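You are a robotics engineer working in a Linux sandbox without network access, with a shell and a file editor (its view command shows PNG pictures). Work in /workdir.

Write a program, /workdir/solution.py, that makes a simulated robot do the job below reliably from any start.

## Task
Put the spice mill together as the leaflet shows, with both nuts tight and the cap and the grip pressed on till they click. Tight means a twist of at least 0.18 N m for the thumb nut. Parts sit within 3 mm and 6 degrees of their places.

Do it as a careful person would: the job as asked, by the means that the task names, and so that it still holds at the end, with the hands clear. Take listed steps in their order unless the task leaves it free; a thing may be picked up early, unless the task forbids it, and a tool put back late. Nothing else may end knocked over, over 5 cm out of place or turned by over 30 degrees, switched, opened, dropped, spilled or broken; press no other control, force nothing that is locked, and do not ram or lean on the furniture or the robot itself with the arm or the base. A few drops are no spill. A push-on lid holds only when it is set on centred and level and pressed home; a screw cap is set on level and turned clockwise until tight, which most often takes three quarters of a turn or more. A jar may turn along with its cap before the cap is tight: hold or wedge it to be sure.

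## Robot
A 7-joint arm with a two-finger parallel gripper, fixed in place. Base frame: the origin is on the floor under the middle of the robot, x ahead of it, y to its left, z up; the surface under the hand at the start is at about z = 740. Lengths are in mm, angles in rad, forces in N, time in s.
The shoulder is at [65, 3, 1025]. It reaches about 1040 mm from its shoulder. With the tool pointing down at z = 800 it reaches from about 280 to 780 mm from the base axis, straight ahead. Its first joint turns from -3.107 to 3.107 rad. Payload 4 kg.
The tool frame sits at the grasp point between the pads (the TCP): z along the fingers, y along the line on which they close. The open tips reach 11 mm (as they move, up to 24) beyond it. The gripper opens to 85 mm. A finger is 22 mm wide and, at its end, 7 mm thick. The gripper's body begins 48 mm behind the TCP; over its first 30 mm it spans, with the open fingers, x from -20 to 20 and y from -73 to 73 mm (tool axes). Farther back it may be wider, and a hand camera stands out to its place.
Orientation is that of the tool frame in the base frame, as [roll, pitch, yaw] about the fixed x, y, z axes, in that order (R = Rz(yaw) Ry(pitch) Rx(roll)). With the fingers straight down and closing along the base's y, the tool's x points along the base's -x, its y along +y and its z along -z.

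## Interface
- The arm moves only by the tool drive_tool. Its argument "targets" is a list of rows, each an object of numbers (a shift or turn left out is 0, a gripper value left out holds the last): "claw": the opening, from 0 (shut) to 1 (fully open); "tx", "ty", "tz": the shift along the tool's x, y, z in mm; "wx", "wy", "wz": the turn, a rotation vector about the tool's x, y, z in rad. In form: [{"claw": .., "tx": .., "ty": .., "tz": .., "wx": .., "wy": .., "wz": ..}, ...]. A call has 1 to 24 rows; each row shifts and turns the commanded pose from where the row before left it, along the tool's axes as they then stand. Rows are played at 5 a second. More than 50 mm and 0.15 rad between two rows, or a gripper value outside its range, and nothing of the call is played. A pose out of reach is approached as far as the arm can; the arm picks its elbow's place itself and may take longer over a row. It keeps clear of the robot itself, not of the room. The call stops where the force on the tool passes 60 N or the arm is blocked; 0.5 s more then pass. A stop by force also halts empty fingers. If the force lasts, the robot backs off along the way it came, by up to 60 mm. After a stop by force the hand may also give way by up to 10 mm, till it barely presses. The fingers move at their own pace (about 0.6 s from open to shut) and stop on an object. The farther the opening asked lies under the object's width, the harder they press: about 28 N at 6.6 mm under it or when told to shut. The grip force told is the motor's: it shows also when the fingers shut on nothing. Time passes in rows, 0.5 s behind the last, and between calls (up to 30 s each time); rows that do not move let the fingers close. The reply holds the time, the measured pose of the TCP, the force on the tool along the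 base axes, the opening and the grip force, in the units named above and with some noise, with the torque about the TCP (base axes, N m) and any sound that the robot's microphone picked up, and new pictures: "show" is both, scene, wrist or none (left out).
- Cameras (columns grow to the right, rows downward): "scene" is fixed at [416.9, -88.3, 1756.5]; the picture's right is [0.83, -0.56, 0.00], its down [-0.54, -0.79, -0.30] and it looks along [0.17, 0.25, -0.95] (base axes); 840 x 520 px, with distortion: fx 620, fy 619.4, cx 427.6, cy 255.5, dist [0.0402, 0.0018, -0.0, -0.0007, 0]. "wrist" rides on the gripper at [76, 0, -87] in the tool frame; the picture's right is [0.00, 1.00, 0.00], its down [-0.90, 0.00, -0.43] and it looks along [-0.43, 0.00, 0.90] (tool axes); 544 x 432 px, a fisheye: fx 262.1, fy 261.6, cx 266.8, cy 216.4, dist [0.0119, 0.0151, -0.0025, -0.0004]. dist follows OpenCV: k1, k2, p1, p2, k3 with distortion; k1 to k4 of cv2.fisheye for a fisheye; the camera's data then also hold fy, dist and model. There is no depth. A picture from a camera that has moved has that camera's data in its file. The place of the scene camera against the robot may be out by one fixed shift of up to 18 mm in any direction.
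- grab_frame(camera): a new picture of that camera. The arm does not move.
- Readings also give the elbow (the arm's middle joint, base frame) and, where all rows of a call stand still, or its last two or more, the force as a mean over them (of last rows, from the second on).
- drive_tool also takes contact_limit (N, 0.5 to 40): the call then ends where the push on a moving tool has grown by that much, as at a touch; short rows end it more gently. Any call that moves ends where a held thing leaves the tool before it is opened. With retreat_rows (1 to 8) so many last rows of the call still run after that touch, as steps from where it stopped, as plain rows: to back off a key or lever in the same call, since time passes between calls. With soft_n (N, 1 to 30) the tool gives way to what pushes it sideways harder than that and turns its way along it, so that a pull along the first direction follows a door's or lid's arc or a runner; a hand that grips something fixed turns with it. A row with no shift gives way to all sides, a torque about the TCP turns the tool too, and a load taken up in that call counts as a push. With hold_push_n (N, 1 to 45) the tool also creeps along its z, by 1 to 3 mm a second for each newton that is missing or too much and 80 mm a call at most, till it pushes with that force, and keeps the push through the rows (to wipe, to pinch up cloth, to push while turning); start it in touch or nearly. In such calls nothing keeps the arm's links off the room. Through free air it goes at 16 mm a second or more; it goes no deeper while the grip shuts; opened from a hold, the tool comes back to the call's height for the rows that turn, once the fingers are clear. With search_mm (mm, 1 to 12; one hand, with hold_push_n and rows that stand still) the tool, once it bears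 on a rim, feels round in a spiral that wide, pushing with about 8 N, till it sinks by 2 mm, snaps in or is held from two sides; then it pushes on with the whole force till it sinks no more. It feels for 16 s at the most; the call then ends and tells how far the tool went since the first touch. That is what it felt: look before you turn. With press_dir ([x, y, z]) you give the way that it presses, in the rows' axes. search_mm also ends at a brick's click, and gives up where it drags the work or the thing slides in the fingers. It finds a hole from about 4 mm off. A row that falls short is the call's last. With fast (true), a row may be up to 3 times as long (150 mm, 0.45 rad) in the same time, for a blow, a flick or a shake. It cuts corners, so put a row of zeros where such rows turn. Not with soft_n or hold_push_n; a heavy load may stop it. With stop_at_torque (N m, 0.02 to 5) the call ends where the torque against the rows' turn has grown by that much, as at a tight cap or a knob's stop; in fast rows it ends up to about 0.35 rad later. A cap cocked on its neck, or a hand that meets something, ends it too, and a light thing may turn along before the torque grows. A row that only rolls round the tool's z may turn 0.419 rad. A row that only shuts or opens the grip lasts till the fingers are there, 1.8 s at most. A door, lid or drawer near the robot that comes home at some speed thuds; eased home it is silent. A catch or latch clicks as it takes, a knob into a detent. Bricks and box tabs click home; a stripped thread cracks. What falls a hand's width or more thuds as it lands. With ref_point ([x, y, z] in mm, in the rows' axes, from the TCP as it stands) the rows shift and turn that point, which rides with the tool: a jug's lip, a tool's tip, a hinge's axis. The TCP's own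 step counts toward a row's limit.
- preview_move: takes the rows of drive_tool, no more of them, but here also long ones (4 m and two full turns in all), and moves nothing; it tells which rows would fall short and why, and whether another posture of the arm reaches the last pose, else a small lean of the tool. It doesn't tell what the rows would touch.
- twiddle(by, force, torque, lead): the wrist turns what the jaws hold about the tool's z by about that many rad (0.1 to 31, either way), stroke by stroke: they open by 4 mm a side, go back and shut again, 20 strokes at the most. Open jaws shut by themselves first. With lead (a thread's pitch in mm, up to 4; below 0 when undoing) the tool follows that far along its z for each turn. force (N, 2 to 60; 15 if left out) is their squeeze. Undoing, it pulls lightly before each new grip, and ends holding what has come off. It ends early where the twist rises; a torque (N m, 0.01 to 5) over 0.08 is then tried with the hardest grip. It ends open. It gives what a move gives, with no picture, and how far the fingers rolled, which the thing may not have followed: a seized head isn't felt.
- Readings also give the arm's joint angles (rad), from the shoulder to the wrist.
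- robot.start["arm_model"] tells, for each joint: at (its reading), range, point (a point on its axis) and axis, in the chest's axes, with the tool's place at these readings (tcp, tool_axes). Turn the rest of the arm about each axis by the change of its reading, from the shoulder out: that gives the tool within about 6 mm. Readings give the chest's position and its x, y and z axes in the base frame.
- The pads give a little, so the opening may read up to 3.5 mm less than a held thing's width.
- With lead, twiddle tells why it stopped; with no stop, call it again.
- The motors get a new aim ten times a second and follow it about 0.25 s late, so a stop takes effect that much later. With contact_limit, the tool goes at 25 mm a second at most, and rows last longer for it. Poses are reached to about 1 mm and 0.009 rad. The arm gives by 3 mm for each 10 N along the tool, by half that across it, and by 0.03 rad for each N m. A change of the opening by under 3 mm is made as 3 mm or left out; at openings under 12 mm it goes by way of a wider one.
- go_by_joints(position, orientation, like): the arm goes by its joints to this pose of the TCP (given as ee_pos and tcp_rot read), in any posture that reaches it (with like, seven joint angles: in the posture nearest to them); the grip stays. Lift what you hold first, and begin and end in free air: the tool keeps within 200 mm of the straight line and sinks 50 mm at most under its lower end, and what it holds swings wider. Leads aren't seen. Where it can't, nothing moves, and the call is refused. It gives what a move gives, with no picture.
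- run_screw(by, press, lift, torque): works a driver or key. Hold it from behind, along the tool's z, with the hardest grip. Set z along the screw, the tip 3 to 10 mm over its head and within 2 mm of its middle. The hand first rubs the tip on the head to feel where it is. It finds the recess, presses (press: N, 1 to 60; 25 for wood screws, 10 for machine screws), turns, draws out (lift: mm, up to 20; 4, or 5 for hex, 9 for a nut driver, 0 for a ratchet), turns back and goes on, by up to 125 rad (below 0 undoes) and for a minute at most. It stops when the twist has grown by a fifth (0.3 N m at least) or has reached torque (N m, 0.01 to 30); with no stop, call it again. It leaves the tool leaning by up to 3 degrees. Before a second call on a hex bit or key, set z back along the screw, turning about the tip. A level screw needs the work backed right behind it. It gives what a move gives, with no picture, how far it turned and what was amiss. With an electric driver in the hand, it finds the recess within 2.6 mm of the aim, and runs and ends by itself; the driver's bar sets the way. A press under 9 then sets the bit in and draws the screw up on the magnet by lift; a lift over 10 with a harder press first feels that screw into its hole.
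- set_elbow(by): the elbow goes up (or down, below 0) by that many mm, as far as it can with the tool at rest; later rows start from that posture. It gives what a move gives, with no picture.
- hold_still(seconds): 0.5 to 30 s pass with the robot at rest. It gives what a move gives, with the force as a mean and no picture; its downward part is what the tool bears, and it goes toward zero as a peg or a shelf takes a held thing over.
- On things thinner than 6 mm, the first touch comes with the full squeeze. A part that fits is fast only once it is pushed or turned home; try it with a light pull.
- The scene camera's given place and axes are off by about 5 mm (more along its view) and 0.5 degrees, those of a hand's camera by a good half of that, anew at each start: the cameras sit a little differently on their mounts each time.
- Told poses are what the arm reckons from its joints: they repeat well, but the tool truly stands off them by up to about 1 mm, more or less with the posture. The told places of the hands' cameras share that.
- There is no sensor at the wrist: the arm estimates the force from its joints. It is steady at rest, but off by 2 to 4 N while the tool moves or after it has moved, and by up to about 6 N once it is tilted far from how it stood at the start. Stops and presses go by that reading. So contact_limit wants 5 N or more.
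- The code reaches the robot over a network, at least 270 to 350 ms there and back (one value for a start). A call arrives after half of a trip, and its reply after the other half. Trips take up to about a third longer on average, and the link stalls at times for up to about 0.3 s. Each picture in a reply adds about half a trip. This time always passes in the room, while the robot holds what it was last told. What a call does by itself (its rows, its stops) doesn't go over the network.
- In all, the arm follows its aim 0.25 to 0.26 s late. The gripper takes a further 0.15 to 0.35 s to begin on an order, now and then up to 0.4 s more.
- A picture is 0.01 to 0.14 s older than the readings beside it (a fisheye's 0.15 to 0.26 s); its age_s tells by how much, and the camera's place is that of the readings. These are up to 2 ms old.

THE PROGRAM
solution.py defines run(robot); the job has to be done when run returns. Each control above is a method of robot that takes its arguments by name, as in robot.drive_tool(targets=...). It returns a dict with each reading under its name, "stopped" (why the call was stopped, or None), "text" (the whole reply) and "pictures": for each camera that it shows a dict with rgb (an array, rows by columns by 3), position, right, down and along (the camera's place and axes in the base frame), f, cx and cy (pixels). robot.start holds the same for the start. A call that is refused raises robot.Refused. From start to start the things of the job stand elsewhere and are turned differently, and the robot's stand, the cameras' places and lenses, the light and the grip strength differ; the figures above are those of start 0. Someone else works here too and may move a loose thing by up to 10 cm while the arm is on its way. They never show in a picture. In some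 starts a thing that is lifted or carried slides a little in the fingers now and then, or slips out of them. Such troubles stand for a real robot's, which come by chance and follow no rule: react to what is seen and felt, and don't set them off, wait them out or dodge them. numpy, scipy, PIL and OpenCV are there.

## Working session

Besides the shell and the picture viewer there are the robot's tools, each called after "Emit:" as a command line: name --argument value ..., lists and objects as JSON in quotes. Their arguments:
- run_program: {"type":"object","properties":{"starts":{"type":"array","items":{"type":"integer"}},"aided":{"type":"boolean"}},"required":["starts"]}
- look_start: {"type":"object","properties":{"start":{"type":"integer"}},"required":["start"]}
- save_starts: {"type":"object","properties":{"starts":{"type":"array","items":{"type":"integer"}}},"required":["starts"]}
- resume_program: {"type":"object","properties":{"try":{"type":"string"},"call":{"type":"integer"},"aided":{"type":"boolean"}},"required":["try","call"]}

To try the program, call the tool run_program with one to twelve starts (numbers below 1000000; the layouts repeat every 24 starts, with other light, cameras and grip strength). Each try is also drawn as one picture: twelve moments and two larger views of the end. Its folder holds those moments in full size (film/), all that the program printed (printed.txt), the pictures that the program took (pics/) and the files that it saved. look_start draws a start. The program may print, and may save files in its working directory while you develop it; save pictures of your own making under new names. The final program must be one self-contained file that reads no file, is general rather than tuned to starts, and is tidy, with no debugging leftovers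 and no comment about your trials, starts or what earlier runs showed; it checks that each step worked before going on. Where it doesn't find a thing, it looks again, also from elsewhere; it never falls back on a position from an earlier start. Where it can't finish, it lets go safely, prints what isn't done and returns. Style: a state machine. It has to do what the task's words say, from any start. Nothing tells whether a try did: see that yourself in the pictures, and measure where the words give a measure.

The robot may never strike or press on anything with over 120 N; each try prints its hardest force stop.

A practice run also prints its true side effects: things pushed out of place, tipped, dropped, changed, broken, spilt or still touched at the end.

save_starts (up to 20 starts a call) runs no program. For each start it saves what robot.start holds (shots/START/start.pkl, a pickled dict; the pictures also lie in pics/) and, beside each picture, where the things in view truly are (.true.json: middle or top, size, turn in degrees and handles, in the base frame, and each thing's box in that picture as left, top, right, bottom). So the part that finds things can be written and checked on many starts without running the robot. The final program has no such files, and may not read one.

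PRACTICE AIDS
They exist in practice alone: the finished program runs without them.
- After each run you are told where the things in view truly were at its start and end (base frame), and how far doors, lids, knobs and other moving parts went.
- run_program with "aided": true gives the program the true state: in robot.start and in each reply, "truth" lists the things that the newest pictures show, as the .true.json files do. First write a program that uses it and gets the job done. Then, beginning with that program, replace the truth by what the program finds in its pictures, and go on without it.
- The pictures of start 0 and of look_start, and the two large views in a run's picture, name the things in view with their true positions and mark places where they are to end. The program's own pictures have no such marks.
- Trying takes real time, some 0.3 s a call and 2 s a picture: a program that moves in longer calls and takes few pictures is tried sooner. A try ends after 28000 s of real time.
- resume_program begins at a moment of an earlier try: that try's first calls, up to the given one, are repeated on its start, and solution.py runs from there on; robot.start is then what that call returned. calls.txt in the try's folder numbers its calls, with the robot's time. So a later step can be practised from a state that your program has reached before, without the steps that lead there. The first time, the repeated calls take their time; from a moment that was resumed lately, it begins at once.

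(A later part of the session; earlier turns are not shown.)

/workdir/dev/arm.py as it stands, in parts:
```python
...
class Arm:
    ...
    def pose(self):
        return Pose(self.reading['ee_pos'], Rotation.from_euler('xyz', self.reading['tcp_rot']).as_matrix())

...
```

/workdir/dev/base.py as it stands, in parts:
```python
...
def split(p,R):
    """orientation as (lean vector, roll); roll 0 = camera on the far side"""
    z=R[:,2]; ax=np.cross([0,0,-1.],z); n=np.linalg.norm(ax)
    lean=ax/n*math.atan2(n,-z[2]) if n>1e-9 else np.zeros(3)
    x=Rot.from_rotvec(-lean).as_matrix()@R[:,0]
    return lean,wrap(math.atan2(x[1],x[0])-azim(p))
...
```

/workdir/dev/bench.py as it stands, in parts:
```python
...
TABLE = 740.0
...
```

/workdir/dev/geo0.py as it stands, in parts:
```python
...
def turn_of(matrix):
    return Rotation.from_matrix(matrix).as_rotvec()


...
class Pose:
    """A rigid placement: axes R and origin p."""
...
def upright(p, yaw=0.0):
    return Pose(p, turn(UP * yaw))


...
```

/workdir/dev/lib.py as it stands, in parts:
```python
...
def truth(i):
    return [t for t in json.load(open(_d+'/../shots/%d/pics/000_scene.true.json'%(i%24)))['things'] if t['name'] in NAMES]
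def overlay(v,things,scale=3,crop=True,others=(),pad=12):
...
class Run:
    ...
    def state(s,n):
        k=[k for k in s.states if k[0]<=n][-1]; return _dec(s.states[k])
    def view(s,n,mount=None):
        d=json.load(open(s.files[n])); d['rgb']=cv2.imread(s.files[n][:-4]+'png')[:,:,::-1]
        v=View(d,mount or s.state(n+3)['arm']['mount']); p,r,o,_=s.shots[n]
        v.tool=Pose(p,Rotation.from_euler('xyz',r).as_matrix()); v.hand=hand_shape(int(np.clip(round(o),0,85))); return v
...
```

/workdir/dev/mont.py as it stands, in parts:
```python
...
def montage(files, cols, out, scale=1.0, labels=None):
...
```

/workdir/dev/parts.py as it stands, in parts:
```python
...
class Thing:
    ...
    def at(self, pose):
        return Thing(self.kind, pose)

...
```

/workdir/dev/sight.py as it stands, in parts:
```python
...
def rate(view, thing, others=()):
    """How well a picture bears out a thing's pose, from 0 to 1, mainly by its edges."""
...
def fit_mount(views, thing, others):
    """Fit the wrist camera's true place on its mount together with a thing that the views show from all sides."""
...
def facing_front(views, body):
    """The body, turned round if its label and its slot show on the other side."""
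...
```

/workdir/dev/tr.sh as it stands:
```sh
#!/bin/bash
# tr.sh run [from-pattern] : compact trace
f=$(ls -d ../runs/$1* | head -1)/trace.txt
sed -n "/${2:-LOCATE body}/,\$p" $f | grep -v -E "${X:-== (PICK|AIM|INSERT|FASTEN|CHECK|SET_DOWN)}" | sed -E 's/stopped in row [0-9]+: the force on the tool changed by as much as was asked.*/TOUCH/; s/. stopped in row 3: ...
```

```bash
cd /workdir/dev && for s in 3 5; do echo "--- start $s"; W=420 X='^XXX' ./tr.sh 014_start$s "LOCATE crank arm" | grep -v "search (" | head -90; done
```

```text
--- start 3
[158] == LOCATE crank arm t=812 cpu=56
[159] square 3.66 0.49
[160] close [566.3 -175.04 755.6 ] [-0.31 -0.13 -0.01] -90.93 0.00 0.67
[160] == PICK crank arm t=821 cpu=57
[160] grasp [566.9 -138.02 770.14] ([-0. -0. 0.], -1.32) 39.80 False ([0. 0. 0.], -1.51)
[162] leg 8 [-0.5 0.12 -0.34] (0.40, 1.20, 1.10)
[163] leg 0 [0. 0.02 0.16] (0.10, 1.00, 1.80)
[164] closed [0.02 0. 0.16] 22.10 21.80 (0.10, 0.90, 1.60)
[165] == AIM crank arm t=831 cpu=57
[166] load [-0.06 -0.21 0.04] [0. -0. 0.] 0.55 (0.55, 0.38, 0.41, 0.40, 0.45)
[166] mill [564.02 42.58 739.81] [0.57 -0.7 -0.02] -0.63 0.62
[166] guide [-0.77 -0.15 168.11] 0.42 0.68
[166] == INSERT crank arm t=836 cpu=57
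[168] leg 28 [0.81 0.53 -0.21] (0.90, 0.10, 0.20)
[169] leg 23 [-0.09 -0.37 0.69] (1.50, -0.20, 0.00)
[171] in 10.09 [-0.82 0.77 165.89] (1.00, -1.20, 1.20) TOUCH
[172] stopped: drive_tooSANK
[172] search [-0.5, 2.6, -9.8] SANK [-3.08 0.21 155.79]
[175] == CHECK crank arm t=860 cpu=57
[175] mill [562.94 42.62 739.82] [-1.08 0.04 0.01] 0.53 0.91
[175] check [-0.98 1.36 158.07] 2.88 -0.66 0.75 (0.75, 0.71, 0.64, 0.53, 0.46, 0.44)
[175] == LOCATE spindle cap t=860 cpu=58
[176] close [658.27 -297.22 753.11] [-0.05 0.7 0.01] 1.97 0.00 0.95
[176] == PICK spindle cap t=867 cpu=60
[176] grasp [656.11 -295.2 772.28] ([-0.1 -0.11 0. ], -0.29) 35.90 False ([0.11 -0.09 0. ], 0.79)
[178] leg 8 [0.76 0.38 -0.59] (0.80, -0.20, 1.90)
[179] leg 0 [-0.01 0.1 0.22] (0.50, 0.10, 2.30)
[180] closed [0.04 0. 0.23] 17.90 21.90 (0.00, -0.50, 1.80)
[181] == AIM spindle cap t=879 cpu=61
[183] load [-1. 0.05 -0.27] [0. -0.2 0. ] 0.34 (0.20, 0.08, 0.12, 0.17, 0.16)
[183] mill [563.19 43.6 739.83] [0.25 0.98 0. ] -0.02 0.93
[183] guide [0.07 0.39 168.12] 0.42 0.57
[183] == INSERT spindle cap t=886 cpu=62
[185] leg 15 [-0.8 -0.77 -0.32] (0.10, 1.10, 1.10)
[186] leg 10 [0.2 0.13 -0.12] (0.30, 1.10, 1.80)
[188] in -0.72 [-0.52 -0.24 168.21] (1.70, 1.20, 3.30) None
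[190] == PRESS spindle cap t=900 cpu=62
[192] leg 12 [-0.48 -0.14 0.34] (1.10, 1.30, 2.70)
[193] touch 2.24 ee_pos: [563.8, 44.2, 948.9] | ft_force: [-0.2, 0.7, 3.5] | moment: [-0.26, -0.2, -0.24] | opening: 0.0 | grip_force: 17.3 | TOUCH
[194] press 20 [-0.18 0.56 0.74] mean force: [-3.98, 1.21, 17.64] | moment: [-0.28, -0.16, -0.13] | opening: 0.0 | grip_force: 12.4 | heard: snap
[195] press 30 [0.02 0.76 0.74] mean force: [-6.55, 1.15, 29.12] | moment: [-0.3, -0.1, -0.12] | opening: 0.0 | grip_force: 12.2
[196] press 40 [0.12 0.96 0.64] mean force: [-9.37, 0.79, 38.96] | moment: [-0.32, -0.02, -0.11] | opening: 0.0 | grip_force: 12.3
[198] == CHECK spindle cap t=919 cpu=63
[198] mill [563.62 43.72 739.82] [0.44 0.11 -0.01] 0.09 0.86
[198] check [0.14 -0.11 165.96] 0.66 179.91 0.73 (0.73, 0.77, 0.53, 0.28, 0.33)
[198] == LOCATE crank grip t=919 cpu=63
[199] close [493.26 -217.17 753.48] [0.61 -0.02 0.14] -120.60 77.80 0.69
[199] == PICK crank grip t=925 cpu=64
[199] grasp [486.3 -228.94 766.66] ([0.6 -0.36 0. ], 1.53) 37 True ([0.18 0.63 0. ], 0.25)
[203] leg 8 [-8.58 -10.63 -7.88] (0.80, -0.30, 3.10)
[204] leg 0 [0.4 0.94 -1.86] (-1.00, -2.70, 3.90)
[205] closed [0.43 0. -2.07] 27.50 22.00 (0.60, -1.60, 4.10)
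[206] == SET_DOWN crank grip t=938 cpu=64
[207] load [0.39 0.63 1.5 ] [-0. 0. 0.] 0.56 (0.47, 0.52, 0.17, 0.17, 0.14)
[209] down 6.08 (1.30, -1.10, 3.30)
[211] == LOCATE crank grip t=952 cpu=64
[212] close [456.91 -229.54 756.97] [0.9 -0.4 0.12] 165.33 0.00 0.74
[212] == PICK crank grip t=955 cpu=65
[212] grasp [456.91 -229.54 773.49] ([-0. 0. 0.], 0.01) 46 False ([0. 0. 0.], -0.12)
[214] leg 8 [0.29 0.74 -0.49] (-0.90, -1.70, 3.30)
[215] leg 0 [-0.61 -0.36 -0.19] (0.90, -1.40, 2.30)
[216] closed [0.35 -0. -0.19] 27.50 21.70 (1.00, -1.40, 2.20)
[217] == AIM crank grip t=966 cpu=65
[218] load [-0.84 0.81 -0.01] [0.01 0.01 0. ] 0.76 (0.74, 0.47, 0.13, 0.11, 0.12)
[218] mill [564.22 42.84 739.79] [0.6 -0.88 -0.03] -0.04 0.86
[218] guide [75. 0.44 173.37] -0.27 0.64
[218] == INSERT crank grip t=971 cpu=65
[220] leg 17 [3.27 -0.69 -0.71] (1.40, 1.40, 3.40)
[221] leg 12 [-0.73 0.11 -0.21] (1.80, 0.40, 3.70)
[222] in -3.23 [74.87 0.35 165.47] (1.30, 1.80, 2.90) None
[224] == PRESS crank grip t=983 cpu=65
[226] leg 12 [1.11 -0.51 0.51] (1.60, 0.50, 2.70)
[227] touch -8.94 ee_pos: [570.4, -31.8, 954.4] | ft_force: [1.6, 0.0, 2.5] | moment: [-0.06, 0.06, -0.05] | opening: 0.0 | grip_force: 11.7 | heard: pop
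[228] press 20 [1.71 -4.71 -19.59] mean force: [1.36, -1.92, 12.72] | moment: [0.03, -0.1, -0.13] | opening: 0.0 | grip_force: 11.0 | heard: snap
[229] press 30 [2.91 -5.41 -22.69] mean force: [0.61, -6.34, 28.07] | moment: [-0.26, 0.01, -0.14] | opening: 0.0 | grip_force: 11.4
[230] press 40 [4.41 -6.01 -27.29] mean force: [0.26, -7.33, 37.2] | moment: [-0.07, -0.21, -0.09] | opening: 0.0 | grip_force: 11.7
[232] SETBACK the arm did not get there
[232] == RECOVER crank grip t=1004 cpu=65
[234] == LOCATE crank grip t=1007 cpu=65
[234] == SURVEY crank grip t=1007 cpu=65
[235] search grip ([248.55 -417.12 756.85], 0.19, 0.00)
[236] search grip ([243.15 -411.51 756.84], 0.15, 0.00)
[237] search grip None
[238] search grip ([245.24 -559.39 753.33], 0.17, 1.36)
[239] search grip ([493.29 -516.29 753.33], 0.00, 1.36)
[240] search grip ([242.93 -77.44 756.85], 0.00, 3.14)
[241] search grip ([636.42 13.36 753.34], 0.09, 1.36)
[242] search grip ([245.49 178.59 756.85], 0.17, 0.00)
[243] search grip ([634.88 36.07 753.99], 0.09, 1.57)
[244] search grip ([547.81 648.03 753.99], 0.12, 1.57)
--- start 5
[180] == LOCATE crank arm t=910 cpu=76
[181] square -6.11 0.62
[182] close [562.38 -328.46 755.72] [-0.08 0.43 0.07] -90.56 0.00 0.73
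[182] == PICK crank arm t=918 cpu=76
[182] grasp [562.74 -291.44 770.27] ([0. 0. 0.], -1.06) 39.80 False ([0. -0. 0.], -1.68)
[184] leg 8 [-0.84 -0.36 -0.47] (0.60, 1.20, 1.80)
[185] leg 0 [0.16 0.14 0.23] (-0.40, 0.30, 1.70)
[186] closed [0.14 0. 0.23] 22.00 42.40 (-0.30, -0.10, 2.20)
[187] == AIM crank arm t=928 cpu=76
[188] load [-0.29 -0.23 -0.04] [-0. -0. -0.] 0.56 (0.56, 0.47, 0.51, 0.51, 0.50)
[188] mill [547.58 -106.7 739.97] [-0.07 -1.13 0.01] -0.10 0.74
[188] guide [-0.53 -0.69 168.38] 180.22 0.60
[188] == INSERT crank arm t=934 cpu=77
[190] leg 28 [0.32 -0.12 -0.11] (0.90, 0.30, 1.30)
[191] leg 23 [0.62 -0.22 -0.11] (0.60, 0.60, 0.80)
[192] in 0.30 [-0.85 -0.67 156.09] (0.30, -0.10, 2.40) TOUCH
[195] == CHECK crank arm t=951 cpu=77
[195] mill [546.81 -106.65 739.98] [-0.77 0.06 0. ] 0.04 0.93
[195] check [-0.61 0.2 157.46] 2.06 0.39 0.65 (0.65, 0.60, 0.48, 0.42, 0.37, 0.33)
[195] == LOCATE spindle cap t=951 cpu=77
[196] close [654.94 -450.17 753.13] [-0.62 0.67 0.03] -3.43 0.00 0.82
[196] == PICK spindle cap t=957 cpu=78
[196] grasp [652.04 -450.77 772.3 ] ([0.03 -0.15 0. ], 0.85) 35.90 False ([0.08 -0.13 0. ], 0.79)
[198] leg 8 [0.73 0.81 -1.51] (0.40, 0.10, 1.40)
[199] leg 0 [-0.04 0.47 -0.1 ] (0.70, 0.60, 1.80)
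[200] closed [-0.04 0. -0.1 ] 17.70 43.30 (1.70, 0.30, 1.70)
[201] == AIM spindle cap t=968 cpu=78
[203] load [-1.63 0.96 -0.4 ] [0. 0.02 0. ] 0.76 (0.24, 0.14, 0.09, 0.12, 0.26)
[203] mill [547.43 -105.72 739.99] [0.62 0.93 0.01] 0.02 0.85
[203] guide [0.01 -0.71 168.38] 180.21 0.46
[203] == INSERT spindle cap t=975 cpu=79
[205] leg 15 [-0.34 -1.24 -0.02] (0.30, 0.70, 1.60)
[206] leg 10 [0.16 0.26 0.88] (0.70, 0.10, 0.70)
[208] in 6.38 [0.19 -0.08 175.08] (0.50, 1.00, 2.10) TOUCH
[209] stopped: drive_tooSANK
[209] search [-2.8, -0.3, 0.2] SANK [1.19 -2.7 167.62]
[211] == PRESS spindle cap t=996 cpu=79
[213] leg 12 [-0.19 -0.38 -0.72] (1.40, 0.70, 2.20)
[214] touch 2.08 ee_pos: [546.6, -105.8, 948.9] | ft_force: [1.0, 0.3, 2.0] | moment: [0.15, 0.02, 0.09] | opening: 0.0 | grip_force: 31.4 | TOUCH
[215] press 20 [1.01 -0.08 0.78] mean force: [-1.62, 1.27, 17.82] | moment: [0.2, 0.14, 0.15] | opening: 0.0 | grip_force: 33.4 | heard: snap
[216] press 30 [1.31 0.02 0.68] mean force: [-4.82, 1.79, 29.24] | moment: [0.22, 0.23, 0.15] | opening: 0.0 | grip_force: 32.9
[217] press 40 [1.41 -0.08 0.58] mean force: [-7.1, 3.17, 39.15] | moment: [0.25, 0.31, 0.15] | opening: 0.0 | grip_force: 33.0
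[219] == CHECK spindle cap t=1014 cpu=79
[219] mill [547.86 -105.47 739.95] [0.43 0.25 -0.04] 0.11 0.83
[219] check [1.39 -1.55 166.9 ] 0.44 119.88 0.81 (0.81, 0.83, 0.78, 0.34, 0.22)
[219] == LOCATE crank grip t=1014 cpu=79
[220] SETBACK the arm did not get there
[220] == RECOVER crank grip t=1020 cpu=80
[222] == LOCATE crank grip t=1023 cpu=80
[223] close [623.57 -456.14 759.24] [-0.56 1. 1.27] 138.02 76.15 0.72
[223] == PICK crank grip t=1025 cpu=81
[223] grasp [612.5 -446.37 768.1 ] ([-0.66 -0.75 0. ], -0.04) 46 False ([0.15 0.29 0. ], -0.11)
[225] leg 8 [0.05 0.42 -0.42] (-0.80, -0.90, 1.30)
[226] leg 0 [0.3 0.07 0. ] (-1.00, -0.50, -0.10)
[227] closed [-0.1 0. -0.15] 27.60 42.50 (-0.60, -0.70, 0.10)
[228] == AIM crank grip t=1036 cpu=81
[229] load [-1.56 0.59 0.48] [-0. 0. 0.] 0.64 (0.56, 0.18, 0.13, 0.11, 0.13)
[229] mill [548.43 -106.74 739.94] [0.58 -1.27 -0.01] 0.03 0.82
[229] guide [75.31 2.49 173.68] 2.42 0.61
[229] == INSERT crank grip t=1042 cpu=81
[231] leg 17 [0.4 -0.93 0.91] (0.90, 2.10, 1.30)
[232] leg 12 [-0.5 -0.43 -0.29] (0.70, 0.70, 0.90)
[233] in -3.30 [74.99 2.09 165.42] (1.20, 0.60, 2.80) None
[235] == PRESS crank grip t=1053 cpu=81
[237] leg 12 [0.2 0.39 -0.36] (0.50, 1.80, 1.60)
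[238] touch -7.45 ee_pos: [535.2, -180.6, 956.0] | ft_force: [0.0, -0.2, 1.6] | moment: [0.24, -0.15, -0.09] | opening: 0.0 | grip_force: 34.7
[239] press 20 [1.4 -2.41 -19.26] mean force: [0.51, -0.42, 13.93] | moment: [-0.04, 0.09, 0.09] | opening: 0.0 | grip_force: 34.1 | heard: snap
[240] press 30 [3.4 -3.31 -23.56] mean force: [-0.57, -1.85, 27.21] | moment: [0.01, -0.02, 0.14] | opening: 0.0 | grip_force: 32.7
[241] press 40 [4.4 -4.11 -26.96] mean force: [-0.81, -1.54, 37.97] | moment: [-0.15, 0.01, 0.2] | opening: 0.0 | grip_force: 33.4
[243] == CHECK crank grip t=1074 cpu=81
[243] mill [547.75 -106.55 739.92] [-0.69 0.19 -0.02] 0.01 0.86
[243] check [76.42 3.28 165.51] 0.71 254.99 0.20 (0.20, 0.13, 0.10, 0.09, 0.09, 0.06)
[243] SETBACK it is not on the mill
[243] == RECOVER crank grip t=1074 cpu=82
[245] == LOCATE crank grip t=1077 cpu=82
[245] == SURVEY crank grip t=1077 cpu=82
[246] search grip ([637.92 -265.28 757.94], 0.25, 1.36)
[247] SETBACK the arm did not get there
[247] == RECOVER crank grip t=1089 cpu=87
[249] == LOCATE crank grip t=1092 cpu=87
[249] == SURVEY crank grip t=1092 cpu=87
[250] search grip ([637.51 -201.38 753.33], 0.24, 1.36)
[251] search grip ([618.73 -125.65 756.85], 0.09, 0.00)
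[252] search grip ([244.94 -78.73 756.85], 0.19, 0.00)
[253] search grip ([605.16 -138.93 756.85], 0.11, 0.00)
[254] search grip ([240.09 -586.4 753.98], 0.35, 1.57)
[255] search grip None
[256] search grip ([247.57 101.37 753.33], 0.28, 1.36)
[257] search grip ([492.18 -669.86 753.33], 0.01, 1.36)
[258] search grip ([247.43 -394.43 753.99], 0.20, 1.57)
```

```bash
cd /workdir/dev && for s in 9 1; do echo "--- start $s"; W=230 X='search \(|search [a-z]+ (\(|None)' ./tr.sh 014_start$s "CALIBRATE" | head -64; done; grep -h closed ../runs/01[2-4]*/trace.txt | awk '{print $(NF-3)}' | sort -n | uniq -c | awk '{printf "%s ", $2}'
```

```text
--- start 9
[4] == CALIBRATE body t=17 cpu=33
[9] mount 5 [1.47 0.96 1.4 ] [-2.67 4.99 -0.98] [573.48 -468.25 740. ] -150.45 0.51
[9] bench ((teal tray, [741.95 -273.46 745.98], 0.42), (blue tray, [376.38 -618.33 745.74], 0.59), (body, [573.48 -468.25 791.65], 0.51), (deck, [809.48 -340.37 755.66], 0.91), (hopper, [441.27 -681.52 766.85], 0.74), (drawer, [76
[9] == LOCATE body t=66 cpu=36
[10] close [573.14 -467.46 792.31] [-0.34 0.8 0.66] -150.50 0.06 0.72
[10] == PICK body t=71 cpu=36
[10] grasp [573.14 -467.46 799.99] ([0. 0. 0.], 1.25) 76 True ([-0. 0. 0.], 1.57)
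[12] leg 8 [2.06 1.67 1.41] (1.00, -0.80, 1.00)
[13] leg 0 [-0.34 -0.24 -0.29] (2.00, -0.50, -0.20)
[14] closed [0.41 -0. -0.29] 58.00 26.90 (2.90, -2.40, -0.50)
[15] SETBACK the arm did not get there
[15] == RECOVER body t=82 cpu=36
[16] == SET_DOWN body t=83 cpu=36
[17] load [0.07 -1.39 1.42] [0.01 0. 0. ] 0.63 (0.38, 0.60, 0.35, 0.31, 0.28)
[19] down 24.93 (0.90, -1.10, -18.30)
[21] SETBACK the arm did not get there
[21] == RECOVER body t=97 cpu=37
[23] == LOCATE body t=101 cpu=37
[23] == SURVEY body t=101 cpu=37
[24] == LOCATE body t=105 cpu=38
[25] close [443.52 -325.48 792.11] [0.21 -2.18 0.51] -129.81 0.01 0.76
[25] == PICK body t=111 cpu=40
[25] grasp [443.52 -325.48 799.79] ([0. 0. 0.], -1.56) 76 True ([-0. 0. 0.], -1.57)
[27] leg 8 [0.97 -0.72 0.61] (1.10, 0.20, 0.40)
[28] leg 0 [-0.52 0.38 -0.19] (0.20, -1.10, -0.20)
[29] closed [-0.04 -0. -0.19] 57.60 27.10 (-1.30, -1.00, -0.10)
[30] == SET_DOWN body t=123 cpu=41
[31] load [0.36 0.24 -0.09] [-0. 0. 0.] 0.64 (0.64, 0.45, 0.39, 0.33, 0.28)
[33] down 7.15 (1.60, -0.10, -16.70)
[35] body [439.95 -319.03 740.49] [-0.04 -0.32 0.49] 0.75
[35] == LOCATE spice catcher t=135 cpu=41
[36] close [771.15 -244.38 761.78] [1.26 -0.59 -0.02] -134.89 0.01 0.52
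[36] == PICK spice catcher t=139 cpu=41
[36] grasp [747.27 -220.6 775.25] ([-0.11 -0.11 0. ], -0.47) 35.50 False ([-0.1 -0.11 0. ], 0.00)
[38] leg 8 [-0.23 1.56 -1.06] (0.00, -1.00, -0.30)
[39] leg 0 [0.53 -0.6 0.05] (0.60, 0.60, 0.70)
[40] closed [-0.79 -0. -0.07] 17.70 26.60 (0.60, 0.70, 0.20)
[41] == AIM spice catcher t=149 cpu=42
[43] load [0.2 0.23 -0.81] [0. 0.02 0.01] 0.54 (0.54, 0.38, 0.29, 0.29, 0.38)
[43] mill [440.82 -318.24 740.59] [0.88 0.79 0.1 ] 0.12 0.58
[43] == INSERT spice catcher t=156 cpu=42
[45] leg 59 [0.23 -0.37 -1.17] (0.00, -0.80, 0.40)
[46] leg 54 [-0.61 -0.38 -0.37] (-0.40, -1.50, -0.60)
[48] in 1.37 [-0.57 -4.39 15.32] (-0.20, 0.70, -4.10) None
[50] == CHECK spice catcher t=171 cpu=42
[50] mill [441.05 -317.72 740.63] [0.23 0.53 0.04] -0.06 0.72
[50] check [0.33 -2.76 13.6 ] 0.53 0.31 0.56 (0.56, 0.26, 0.26, 0.27, 0.30, 0.10)
[50] == LOCATE deck t=171 cpu=43
[51] close [809.29 -340.78 756.28] [-0.19 -0.41 0.62] 44.99 0.02 0.82
[51] == PICK deck t=176 cpu=43
[51] grasp [771.22 -373.29 767.13] ([-0.21 -0.21 0. ], -0.30) 82 False ([-0.19 -0.23 0. ], 0.10)
[53] leg 8 [-0.05 1.82 2.22] (0.00, -0.40, 1.10)
[54] leg 0 [0.28 0.09 0.87] (-0.40, -0.80, -0.10)
[55] closed [-0.38 0. 0.79] 63.60 26.60 (0.70, -1.50, 0.10)
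[56] == AIM deck t=186 cpu=43
[58] load [-0.33 -0.46 -0.54] [0.01 -0. 0. ] 0.66 (0.66, 0.45, 0.41, 0.24, 0.26)
[58] mill [441.3 -317.26 740.75] [0.25 0.46 0.12] -0.11 0.75
[58] == INSERT deck t=193 cpu=44
[60] leg 41 [-0.39 -0.89 -2.08] (0.00, -1.40, 0.10)
[61] leg 36 [0.11 -0.29 -0.08] (0.10, -0.60, -0.20)
[63] in 0.02 [0.91 -0.25 70.34] (0.80, -1.70, 0.70) None
[65] == CHECK deck t=208 cpu=44
[65] mill [441.27 -317.25 740.79] [-0.03 0.01 0.04] 0.23 0.72
[65] check [0.23 0.16 70.35] 0.61 180.10 0.78 (0.78, 0.75, 0.57, 0.48, 0.41, 0.37)
--- start 1
[4] == CALIBRATE body t=19 cpu=34
[9] mount 5 [0.36 1.2 -0.97] [-0.6 -2.68 -2.4 ] [454.53 482.71 740. ] -2.94 0.64
[9] bench ((teal tray, [290.02 706. 746.25], 0.48), (blue tray, [678.8 312.92 745.85], 0.43), (body, [454.53 482.71 791.65], 0.64), (deck, [350.02 772.69 755.54], 0.90), (hopper, [739.32 380.17 766.69], 0.70), (drawer, [256.07 727
[9] == LOCATE body t=68 cpu=36
[11] close [454.84 482.71 791.79] [0.31 -0. 0.14] -2.94 0.01 0.73
[11] == PICK body t=77 cpu=37
[11] grasp [454.84 482.71 799.48] ([-0. 0. 0.], -0.94) 76 True ([-0. -0. 0.], -1.57)
[13] leg 8 [1.16 -0.01 -0.78] (0.90, -1.30, 1.60)
[14] leg 0 [0.06 -0.01 -0.08] (1.00, -0.40, 1.20)
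[15] closed [-0.06 -0. -0.08] 58.00 43.30 (1.70, 0.50, 2.50)
[16] SETBACK the arm did not get there
[16] == RECOVER body t=88 cpu=37
[17] == SET_DOWN body t=89 cpu=37
[18] load [-0.12 -0.19 0.02] [0. -0. 0.] 0.59 (0.59, 0.49, 0.35, 0.34, 0.40)
[20] down 23.32 (0.00, -1.00, -17.80)
[22] body [375.45 403.89 739.95] [1.18 0.54 -0.05] 0.74
[22] == LOCATE spice catcher t=103 cpu=38
[23] SETBACK the arm did not get there
[23] == RECOVER spice catcher t=108 cpu=38
[25] == LOCATE spice catcher t=112 cpu=38
[26] close [256.66 728.07 761.74] [0.59 0.27 0.03] -41.79 0.00 0.67
[26] == PICK spice catcher t=114 cpu=39
[26] grasp [234.21 702.94 775.21] ([0.11 -0.1 0. ], -0.49) 35.50 False ([0.12 -0.09 0. ], -0.01)
[28] leg 8 [0.89 0.15 0.18] (-0.30, -0.30, 1.70)
[29] leg 0 [0.19 -0.34 -0.31] (-0.60, -0.90, 1.00)
[30] closed [0.17 -0. -0.29] 17.50 44.50 (-0.50, -1.00, 1.40)
[31] == AIM spice catcher t=125 cpu=39
[33] load [0.22 0.67 -0.01] [0. 0. -0.] 0.52 (0.52, 0.49, 0.44, 0.35, 0.32)
[33] mill [375.78 404.57 740.03] [0.33 0.68 0.08] 0.01 0.52
[33] == INSERT spice catcher t=132 cpu=40
[35] leg 59 [-0.32 0.21 -0.14] (-1.30, -1.40, -1.00)
[36] leg 54 [0.46 0.5 -0.14] (-1.00, -1.60, -0.40)
[38] in 50.61 [-0.16 -53.6 14.46] (-1.80, -2.70, -0.60) TOUCH
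[39] search [5.5, -4.2, 4.1] [6.69 -53.5 18.52]
[42] in 46.50 [7.37 -49.65 17.95] (-2.10, -1.90, -1.90) TOUCH
[43] search [1.1, 0.4, -0.6] [7.78 -48.19 17.84]
[45] in 44.98 [9.14 -48.22 18.92] (-1.90, -2.40, 0.00) TOUCH
[46] search [0.7, 1.4, 0.0] [9.45 -46.46 19.37]
[48] in 43.01 [7.24 -46.25 20.32] (-0.90, -2.30, -0.60) TOUCH
[48] SETBACK it does not go in
[48] == RECOVER spice catcher t=196 cpu=40
[50] == AIM spice catcher t=199 cpu=40
[51] load [-1.13 -0.38 3.13] [-0.01 -0.14 -0.01] 0.39 (0.30, 0.25, 0.17, 0.18, 0.19)
[51] mill [376.06 404.17 740.01] [0.28 -0.4 -0.02] 0.10 0.20
[51] mill again [379.15 407.98 740.12] 0.52
[51] == INSERT spice catcher t=202 cpu=45
[53] leg 59 [-0.6 0.98 1.07] (-1.00, -2.70, -0.80)
[54] leg 54 [0.12 0.14 0.08] (-1.60, -2.50, -0.70)
[56] in 50.66 [-1.14 -53.52 15.3 ] (-2.50, -2.80, -1.30) TOUCH
[57] search [1.2, 0.4, -0.2] [-0.16 -52.9 14.47]
[59] in 50.12 [0.25 -52.93 16.28] (-1.90, -1.50, -0.70) TOUCH
[59] SETBACK it does not go in
[59] == RECOVER spice catcher t=236 cpu=45
[61] == AIM spice catcher t=239 cpu=45
[62] load [-1.97 -0.17 5.26] [0.01 0.18 0. ] 0.51 (0.32, 0.26, 0.26, 0.25, 0.27)
[62] mill [379.12 408.7 740.11] [-0.03 0.72 -0.01] -0.43 0.33
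[62] mill again [379.39 409.37 740.62] 0.49
[62] == INSERT spice catcher t=242 cpu=49
[64] leg 59 [-0.2 1.13 1.82] (-0.90, -2.30, 0.10)
[65] leg 54 [0.62 0.59 -0.28] (-1.60, -1.60, 0.10)
[67] in 51.62 [0.54 -54.23 15.23] (-0.50, -1.40, -0.90) TOUCH
[68] search [1.6, -0.3, 0.2] [1.59 -53.31 14.46]
[70] in 50.49 [2.19 -53.1 14.83] (-0.10, -1.30, 0.10) TOUCH
[70] SETBACK it does not go in
21.00 21.30 21.50 21.60 21.70 21.80 21.90 22.00 22.10 22.20 26.50 26.60 26.70 26.80 26.90 27.00 27.10 27.20 27.30 27.50 27.60 27.70 27.80 27.90 28.00 28.10 42.20 42.30 42.40 42.50 42.80 42.90 43.00 43.30 44.50 
```

```bash
cd /workdir/runs/014_start9 && ls; sed -n 12,24p calls.txt | cut -c1-700
```

```text
calls.txt
film
film.png
pics
printed.txt
solution.py
states.pkl
trace.txt
12 76.4 s drive_tool
13 78.2 s drive_tool
14 80.2 s drive_tool
15 81.6 s drive_tool
16 82.8 s drive_tool
17 87.3 s drive_tool
18 89.2 s drive_tool
19 93.0 s drive_tool
20 95.2 s drive_tool
21 97.0 s drive_tool
22 99.1 s drive_tool
23 101.0 s drive_tool
24 105.0 s drive_tool
```

```bash
cd /workdir/dev && cat lib.py show.py ed.py; W=200 X='search \(|search [a-z]+ (\(|None)' ./tr.sh 014_start9 "LOCATE hopper" | head -24; for s in 5 7; do W=200 X='zzz' ./tr.sh 014_start$s "ORIENT" | head -34; done
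```

```text
import pickle, json, glob, time, os
_d=os.path.dirname(os.path.abspath(__file__))
for _f in ('geo0.py','parts.py','sight.py','arm.py','bench.py','job.py'):
    if os.path.exists(_d+'/'+_f): exec(compile(open(_d+'/'+_f).read(),_f,'exec'))
np.set_printoptions(precision=2,suppress=True,linewidth=170)
NAMES={'spice mill body':'body','spice catcher':'drawer','mill deck':'deck','grinding ring':'ring','grinding spindle':'spindle','brass hopper':'hopper','hopper cover':'cover','red collar':'collar','crank arm':'arm','thumb nut':'nut','spindle cap':'cap','crank grip':'grip','blue mill tray':'blue tray','teal mill tray':'teal tray'}
def loadpics(run,cam='wrist'):
    out={}
    for f in sorted(glob.glob(_d+'/../runs/%s*/pics/*_%s.png'%(run,cam))):
        d=json.load(open(f[:-3]+'json')); d['rgb']=cv2.imread(f)[:,:,::-1]; out[int(f.split('/')[-1].split('_')[0])]=d
    return out
from mont import montage
CAM=Pose(LENS,square_up(np.array([[0,1,0],[-0.902,0,-0.4315],[-0.4315,0,0.902]]).T))
def wview(pic,mount=None,opening=85):
    v=View(pic,mount); v.tool=v.told@CAM.inv(); v.hand=hand_shape(opening); return v
def truth(i):
    return [t for t in json.load(open(_d+'/../shots/%d/pics/000_scene.true.json'%(i%24)))['things'] if t['name'] in NAMES]
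def overlay(v,things,scale=3,crop=True,others=(),pad=12):
    im=cv2.resize(v.rgb[:,:,::-1].clip(0,255).astype(np.uint8),None,fx=scale,fy=scale,interpolation=cv2.INTER_CUBIC); U=[]
    for t in things:
        P,T=seen_edges(v,t,[o for o in list(things)+list(others) if o is not t]); uv=v.pixels(t.pose(P)); U.append(uv)
        for u in uv: cv2.circle(im,tuple(np.round((u+0.5)*scale-0.5).astype(int)),1,(0,255,0),-1)
    U=np.vstack(U) if U else []
    if crop and len(U):
        lo=(np.maximum(U.min(0)-pad,0)*scale).astype(int); hi=((U.max(0)+pad)*scale).astype(int); im=im[lo[1]:hi[1],lo[0]:hi[0]]
    return im[::-1,::-1].copy()
exec(open(_d+'/devtail.py').read().split('_STATES = {}')[0].replace('np.set_printoptions','(lambda **k:0)'))
class Run:
    def __init__(s,name):
        s.dir=glob.glob(_d+'/../runs/%s'%name)[0]; s.states,s.shots,s.truth=pickle.load(open(s.dir+'/states.pkl','rb'))
        s.files={}
        for f in sorted(glob.glob(s.dir+'/pics/*_wrist.json')):
            if f.endswith('true.json'): continue
            d=json.load(open(f))
            for n,sh in s.shots.items():
                if np.allclose(sh[3],d['position'],atol=0.06) and n not in s.files: s.files[n]=f; break
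    def state(s,n):
        k=[k for k in s.states if k[0]<=n][-1]; return _dec(s.states[k])
    def view(s,n,mount=None):
        d=json.load(open(s.files[n])); d['rgb']=cv2.imread(s.files[n][:-4]+'png')[:,:,::-1]
        v=View(d,mount or s.state(n+3)['arm']['mount']); p,r,o,_=s.shots[n]
        v.tool=Pose(p,Rotation.from_euler('xyz',r).as_matrix()); v.hand=hand_shape(int(np.clip(round(o),0,85))); return v
    def true(s,n):
        return [t for t in s.truth[n] if t['name'] in NAMES]
"""show.py run n [n...] : overlay of the believed state on the pictures of these calls"""
from lib import *
import sys
r=Run(sys.argv[1]+'*'); ims=[]
scale=float(os.environ.get('S',1.5))
for n in map(int,sys.argv[2:]):
    v=r.view(n); st=r.state(n); j=st['job']; T=list(st['bench']['mill'])+[t for t in st['bench']['loose']]
    if j['held'] is not None and r.shots[n][2]<80: T.append(Thing(STEPS[len(st['bench']['mill'])].kind,v.tool@j['held']))
    im=overlay(v,[] if os.environ.get('RAW') else T,scale,False); cv2.putText(im,str(n),(5,25),0,0.8,(255,255,255),2); ims.append(im)
montage(ims,int(os.environ.get('C',2)),'m1.png')
def sub(f,a,b,n=1):
    s=open(f).read(); assert s.count(a)>=1,(f,a[:60]); assert n==0 or s.count(a)==n,(f,a[:60],s.count(a)); open(f,'w').write(s.replace(a,b))
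def between(f,a,b,new):
    s=open(f).read(); i=s.index(a); j=s.index(b,i); open(f,'w').write(s[:i]+new+s[j:])
[95] == LOCATE hopper t=292 cpu=47
[96] close [441.21 -681.25 767.54] [-0.07 0.28 0.69] 45.08 0.02 0.66
[96] == PICK hopper t=296 cpu=48
[96] grasp [440.51 -680.05 788.82] ([-0.19 -0.11 0. ], 0.01) 75.90 False ([-0.18 -0.13 0. ], -0.26)
[98] leg 8 [-0.43 4.94 -10.33] (-0.30, -2.10, 0.50)
[99] leg 0 [-0.01 0.45 0.28] (0.30, -0.80, 0.50)
[100] closed [0.33 0. 0.36] 56.00 26.90 (0.40, -0.80, 0.10)
[101] == AIM hopper t=307 cpu=48
[103] load [0.13 0.43 -0.01] [-0. 0.01 -0. ] 0.54 (0.54, 0.44, 0.38, 0.29, 0.26)
[103] mill [441.6 -317.4 740.58] [0.21 -0.08 -0.02] -0.01 0.84
[103] guide [0.22 -0.14 168.04] 180.44 0.35
[103] == INSERT hopper t=314 cpu=49
[105] leg 92 [1.11 -2.6 4.88] (0.80, -1.30, -1.70)
[105] SETBACK something is in its way
[105] == RECOVER hopper t=319 cpu=49
[106] == AIM hopper t=320 cpu=49
[107] load [-0.05 0.14 -0.04] [-0. 0. 0.] 0.56 (0.56, 0.48, 0.40, 0.28, 0.27)
[107] mill [441.63 -317.24 740.55] [0.03 0.16 -0.03] 0.00 0.83
[107] guide [0.53 -0.55 168.04] 180.39 0.49
[107] == INSERT hopper t=323 cpu=49
[109] leg 92 [0.51 -2.7 5.84] (0.80, -2.10, -0.30)
[109] SETBACK something is in its way
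[109] == RECOVER hopper t=328 cpu=49
[110] == AIM hopper t=329 cpu=49
[0] == ORIENT body t=0 cpu=1
[1] trays (([653.57 153.57 740.06], 0.54), ([645.1 -359.81 740.01], 0.58))
[1] == SURVEY body t=9 cpu=1
[4] search body ([612.01 -144.28 791.73], 0.62, 0.00)
[4] search deck ([755.86 137.33 755.62], 0.60, 0.00)
[4] search hopper ([749.07 -369.27 766.66], 0.54, 0.00)
[4] search drawer ([662.7 185.29 761.71], 0.53, 0.00)
[4] search ring ([567.59 97.6 754.76], 0.70, 0.00)
[4] search cover ([654.71 -313.47 749.72], 0.72, 0.00)
[4] search arm ([559.97 -331.96 755.59], 0.74, 0.00)
[4] search spindle ([654.18 83.2 804.6 ], 0.66, 0.00)
[4] search grip ([623.71 -458.05 758.04], 0.73, 1.36)
[4] search nut ([572.71 172.07 751.85], 0.86, 0.00)
[4] search nut ([578.44 235.02 751.85], 0.78, 0.00)
[4] search collar ([656.56 -390.43 749.47], 0.76, 0.00)
[4] search cap ([656.1 -451.71 753.09], 0.71, 0.00)
[4] == CALIBRATE body t=18 cpu=33
[9] mount 5 [-1.32 -0.43 0.96] [-4.51 4.88 2.79] [611.89 -142.59 740. ] -153.12 0.26
[9] SETBACK it is not where it was seen
[9] == RECOVER body t=67 cpu=34
[11] == SURVEY body t=71 cpu=34
[14] search body ([611.18 -144.35 791.73], 0.60, 0.00)
[14] == CALIBRATE body t=81 cpu=38
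[19] mount 5 [-0.6 0.53 2.21] [0.13 1.19 1.06] [610.92 -142.92 740. ] -153.35 0.26
[19] SETBACK it is not where it was seen
[19] == RECOVER body t=104 cpu=40
[21] == SURVEY body t=109 cpu=40
[24] search body ([610.03 -141.37 791.83], 0.64, 0.00)
[24] == CALIBRATE body t=118 cpu=44
[29] mount 5 [1.3 -0.65 4.49] [1.84 0.13 -2.68] [612.68 -139.47 740. ] -152.73 0.68
[29] bench ((teal tray, [663.1 144.86 746.24], 0.49), (blue tray, [630.08 -368.4 746. ], 0.00), (body, [612.68 -139.47 791.65], 0.68), (deck, [754.73 137.33 755.76], 0.84), (hopper, [746.57 -370.42 76
[29] == LOCATE body t=142 cpu=47
[30] close [613.1 -139.15 791.97] [0.42 0.32 0.32] -152.68 0.03 0.73
[30] == PICK body t=148 cpu=50
[0] == ORIENT body t=0 cpu=0
[1] trays (([681.58 222.4 740.04], 0.58), ([670.47 -274.74 740.03], 0.47))
[1] == SURVEY body t=9 cpu=1
[4] search body ([684.47 -15.67 792.03], 0.77, 0.00)
[4] search deck ([764.93 218.79 755.74], 0.77, 0.00)
[4] search hopper ([749.9 -267.59 766.83], 0.68, 0.00)
[4] search drawer ([671.67 266.89 761.71], 0.69, 0.00)
[4] search ring ([579.85 168.38 754.71], 0.84, 0.00)
[4] search cover ([657.29 -207.88 749.7 ], 0.77, 0.00)
[4] search arm ([574.3 -275.63 755.61], 0.84, 0.00)
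[4] search spindle ([665.83 156.05 804.61], 0.70, 0.00)
[4] search grip ([485.37 -319.83 753.34], 0.65, 1.36)
[4] search nut ([582.62 248. 751.85], 0.89, 0.00)
[4] search nut ([584.03 308.01 751.84], 0.84, 0.00)
[4] search collar ([657.24 -288.48 749.43], 0.92, 0.00)
[4] search cap ([658.76 -348.96 753.1 ], 0.79, 0.00)
[4] == CALIBRATE body t=18 cpu=36
[9] mount 5 [0.36 1.08 0.77] [1.53 6.14 1.66] [684.26 -16.16 740. ] 163.81 0.37
[9] SETBACK it is not where it was seen
[9] == RECOVER body t=67 cpu=37
[11] == SURVEY body t=72 cpu=37
[14] search body ([686.47 -15.81 791.96], 0.78, 0.00)
[14] == CALIBRATE body t=82 cpu=40
[19] mount 5 [-0.18 0.71 0.93] [3.44 4.81 -0.88] [685.89 -15.53 740. ] 163.93 0.37
[19] SETBACK it is not where it was seen
[19] == RECOVER body t=104 cpu=41
[21] == SURVEY body t=109 cpu=41
[24] search body ([687.08 -14.8 791.95], 0.79, 0.00)
[24] == CALIBRATE body t=119 cpu=44
[29] mount 5 [-0.93 -0.33 1.44] [0.32 5.33 -0.71] [686.52 -15.01 740. ] 163.90 0.36
[29] SETBACK it is not where it was seen
[29] == RECOVER body t=142 cpu=46
[31] == SURVEY body t=147 cpu=46
[34] search body ([687.43 -14.63 791.87], 0.81, 0.00)
```

```bash
cd /workdir/dev && cat > t10.py <<'E'
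from lib import *
import sys
ims=[]
for name in sys.argv[1:]:
    r=Run(name); st=r.state(4); body=next(t for t in st['bench']['loose'] if t.kind=='body'); others=[t for t in st['bench']['loose'] if t is not body]
    views=[r.view(n,Pose()) for n in range(5,10)]
    b=facing_front(views,body)
    m,f=fit_mount(views,b.at(upright([*b.pose.p[:2],TABLE],b.pose.yaw)),others)
    print(name,m.p,turn_of(m.R)*1000,f.pose.p,math.degrees(f.pose.yaw),[round(rate(v,f,others),2) for v in views])
    print([ (t['name'],t.get('middle'),t.get('turn')) for t in truth(int(name.split('start')[1])) if 'body' in t['name']])
    ims+=[overlay(v,[f],1.2,False) for v in views[1:4]]
montage(ims,3,'m1.png')
E
python t10.py 014_start5 014_start7 014_start1
```

```text
014_start5 [-1.32 -0.43  0.96] [-4.51  4.88  2.79] [ 611.89 -142.59  740.  ] -153.11573393764084 [0.33, 0.15, 0.17, 0.22, 0.42]
[('spice mill body', None, None)]
014_start7 [0.36 1.08 0.77] [1.53 6.14 1.66] [684.26 -16.16 740.  ] 163.8055817404598 [0.18, 0.22, 0.68, 0.53, 0.23]
[('spice mill body', None, None)]
014_start1 [ 0.36  1.2  -0.97] [-0.6  -2.68 -2.4 ] [454.53 482.71 740.  ] -2.9378210712219546 [0.6, 0.6, 0.66, 0.61, 0.74]
[('spice mill body', None, None)]
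```

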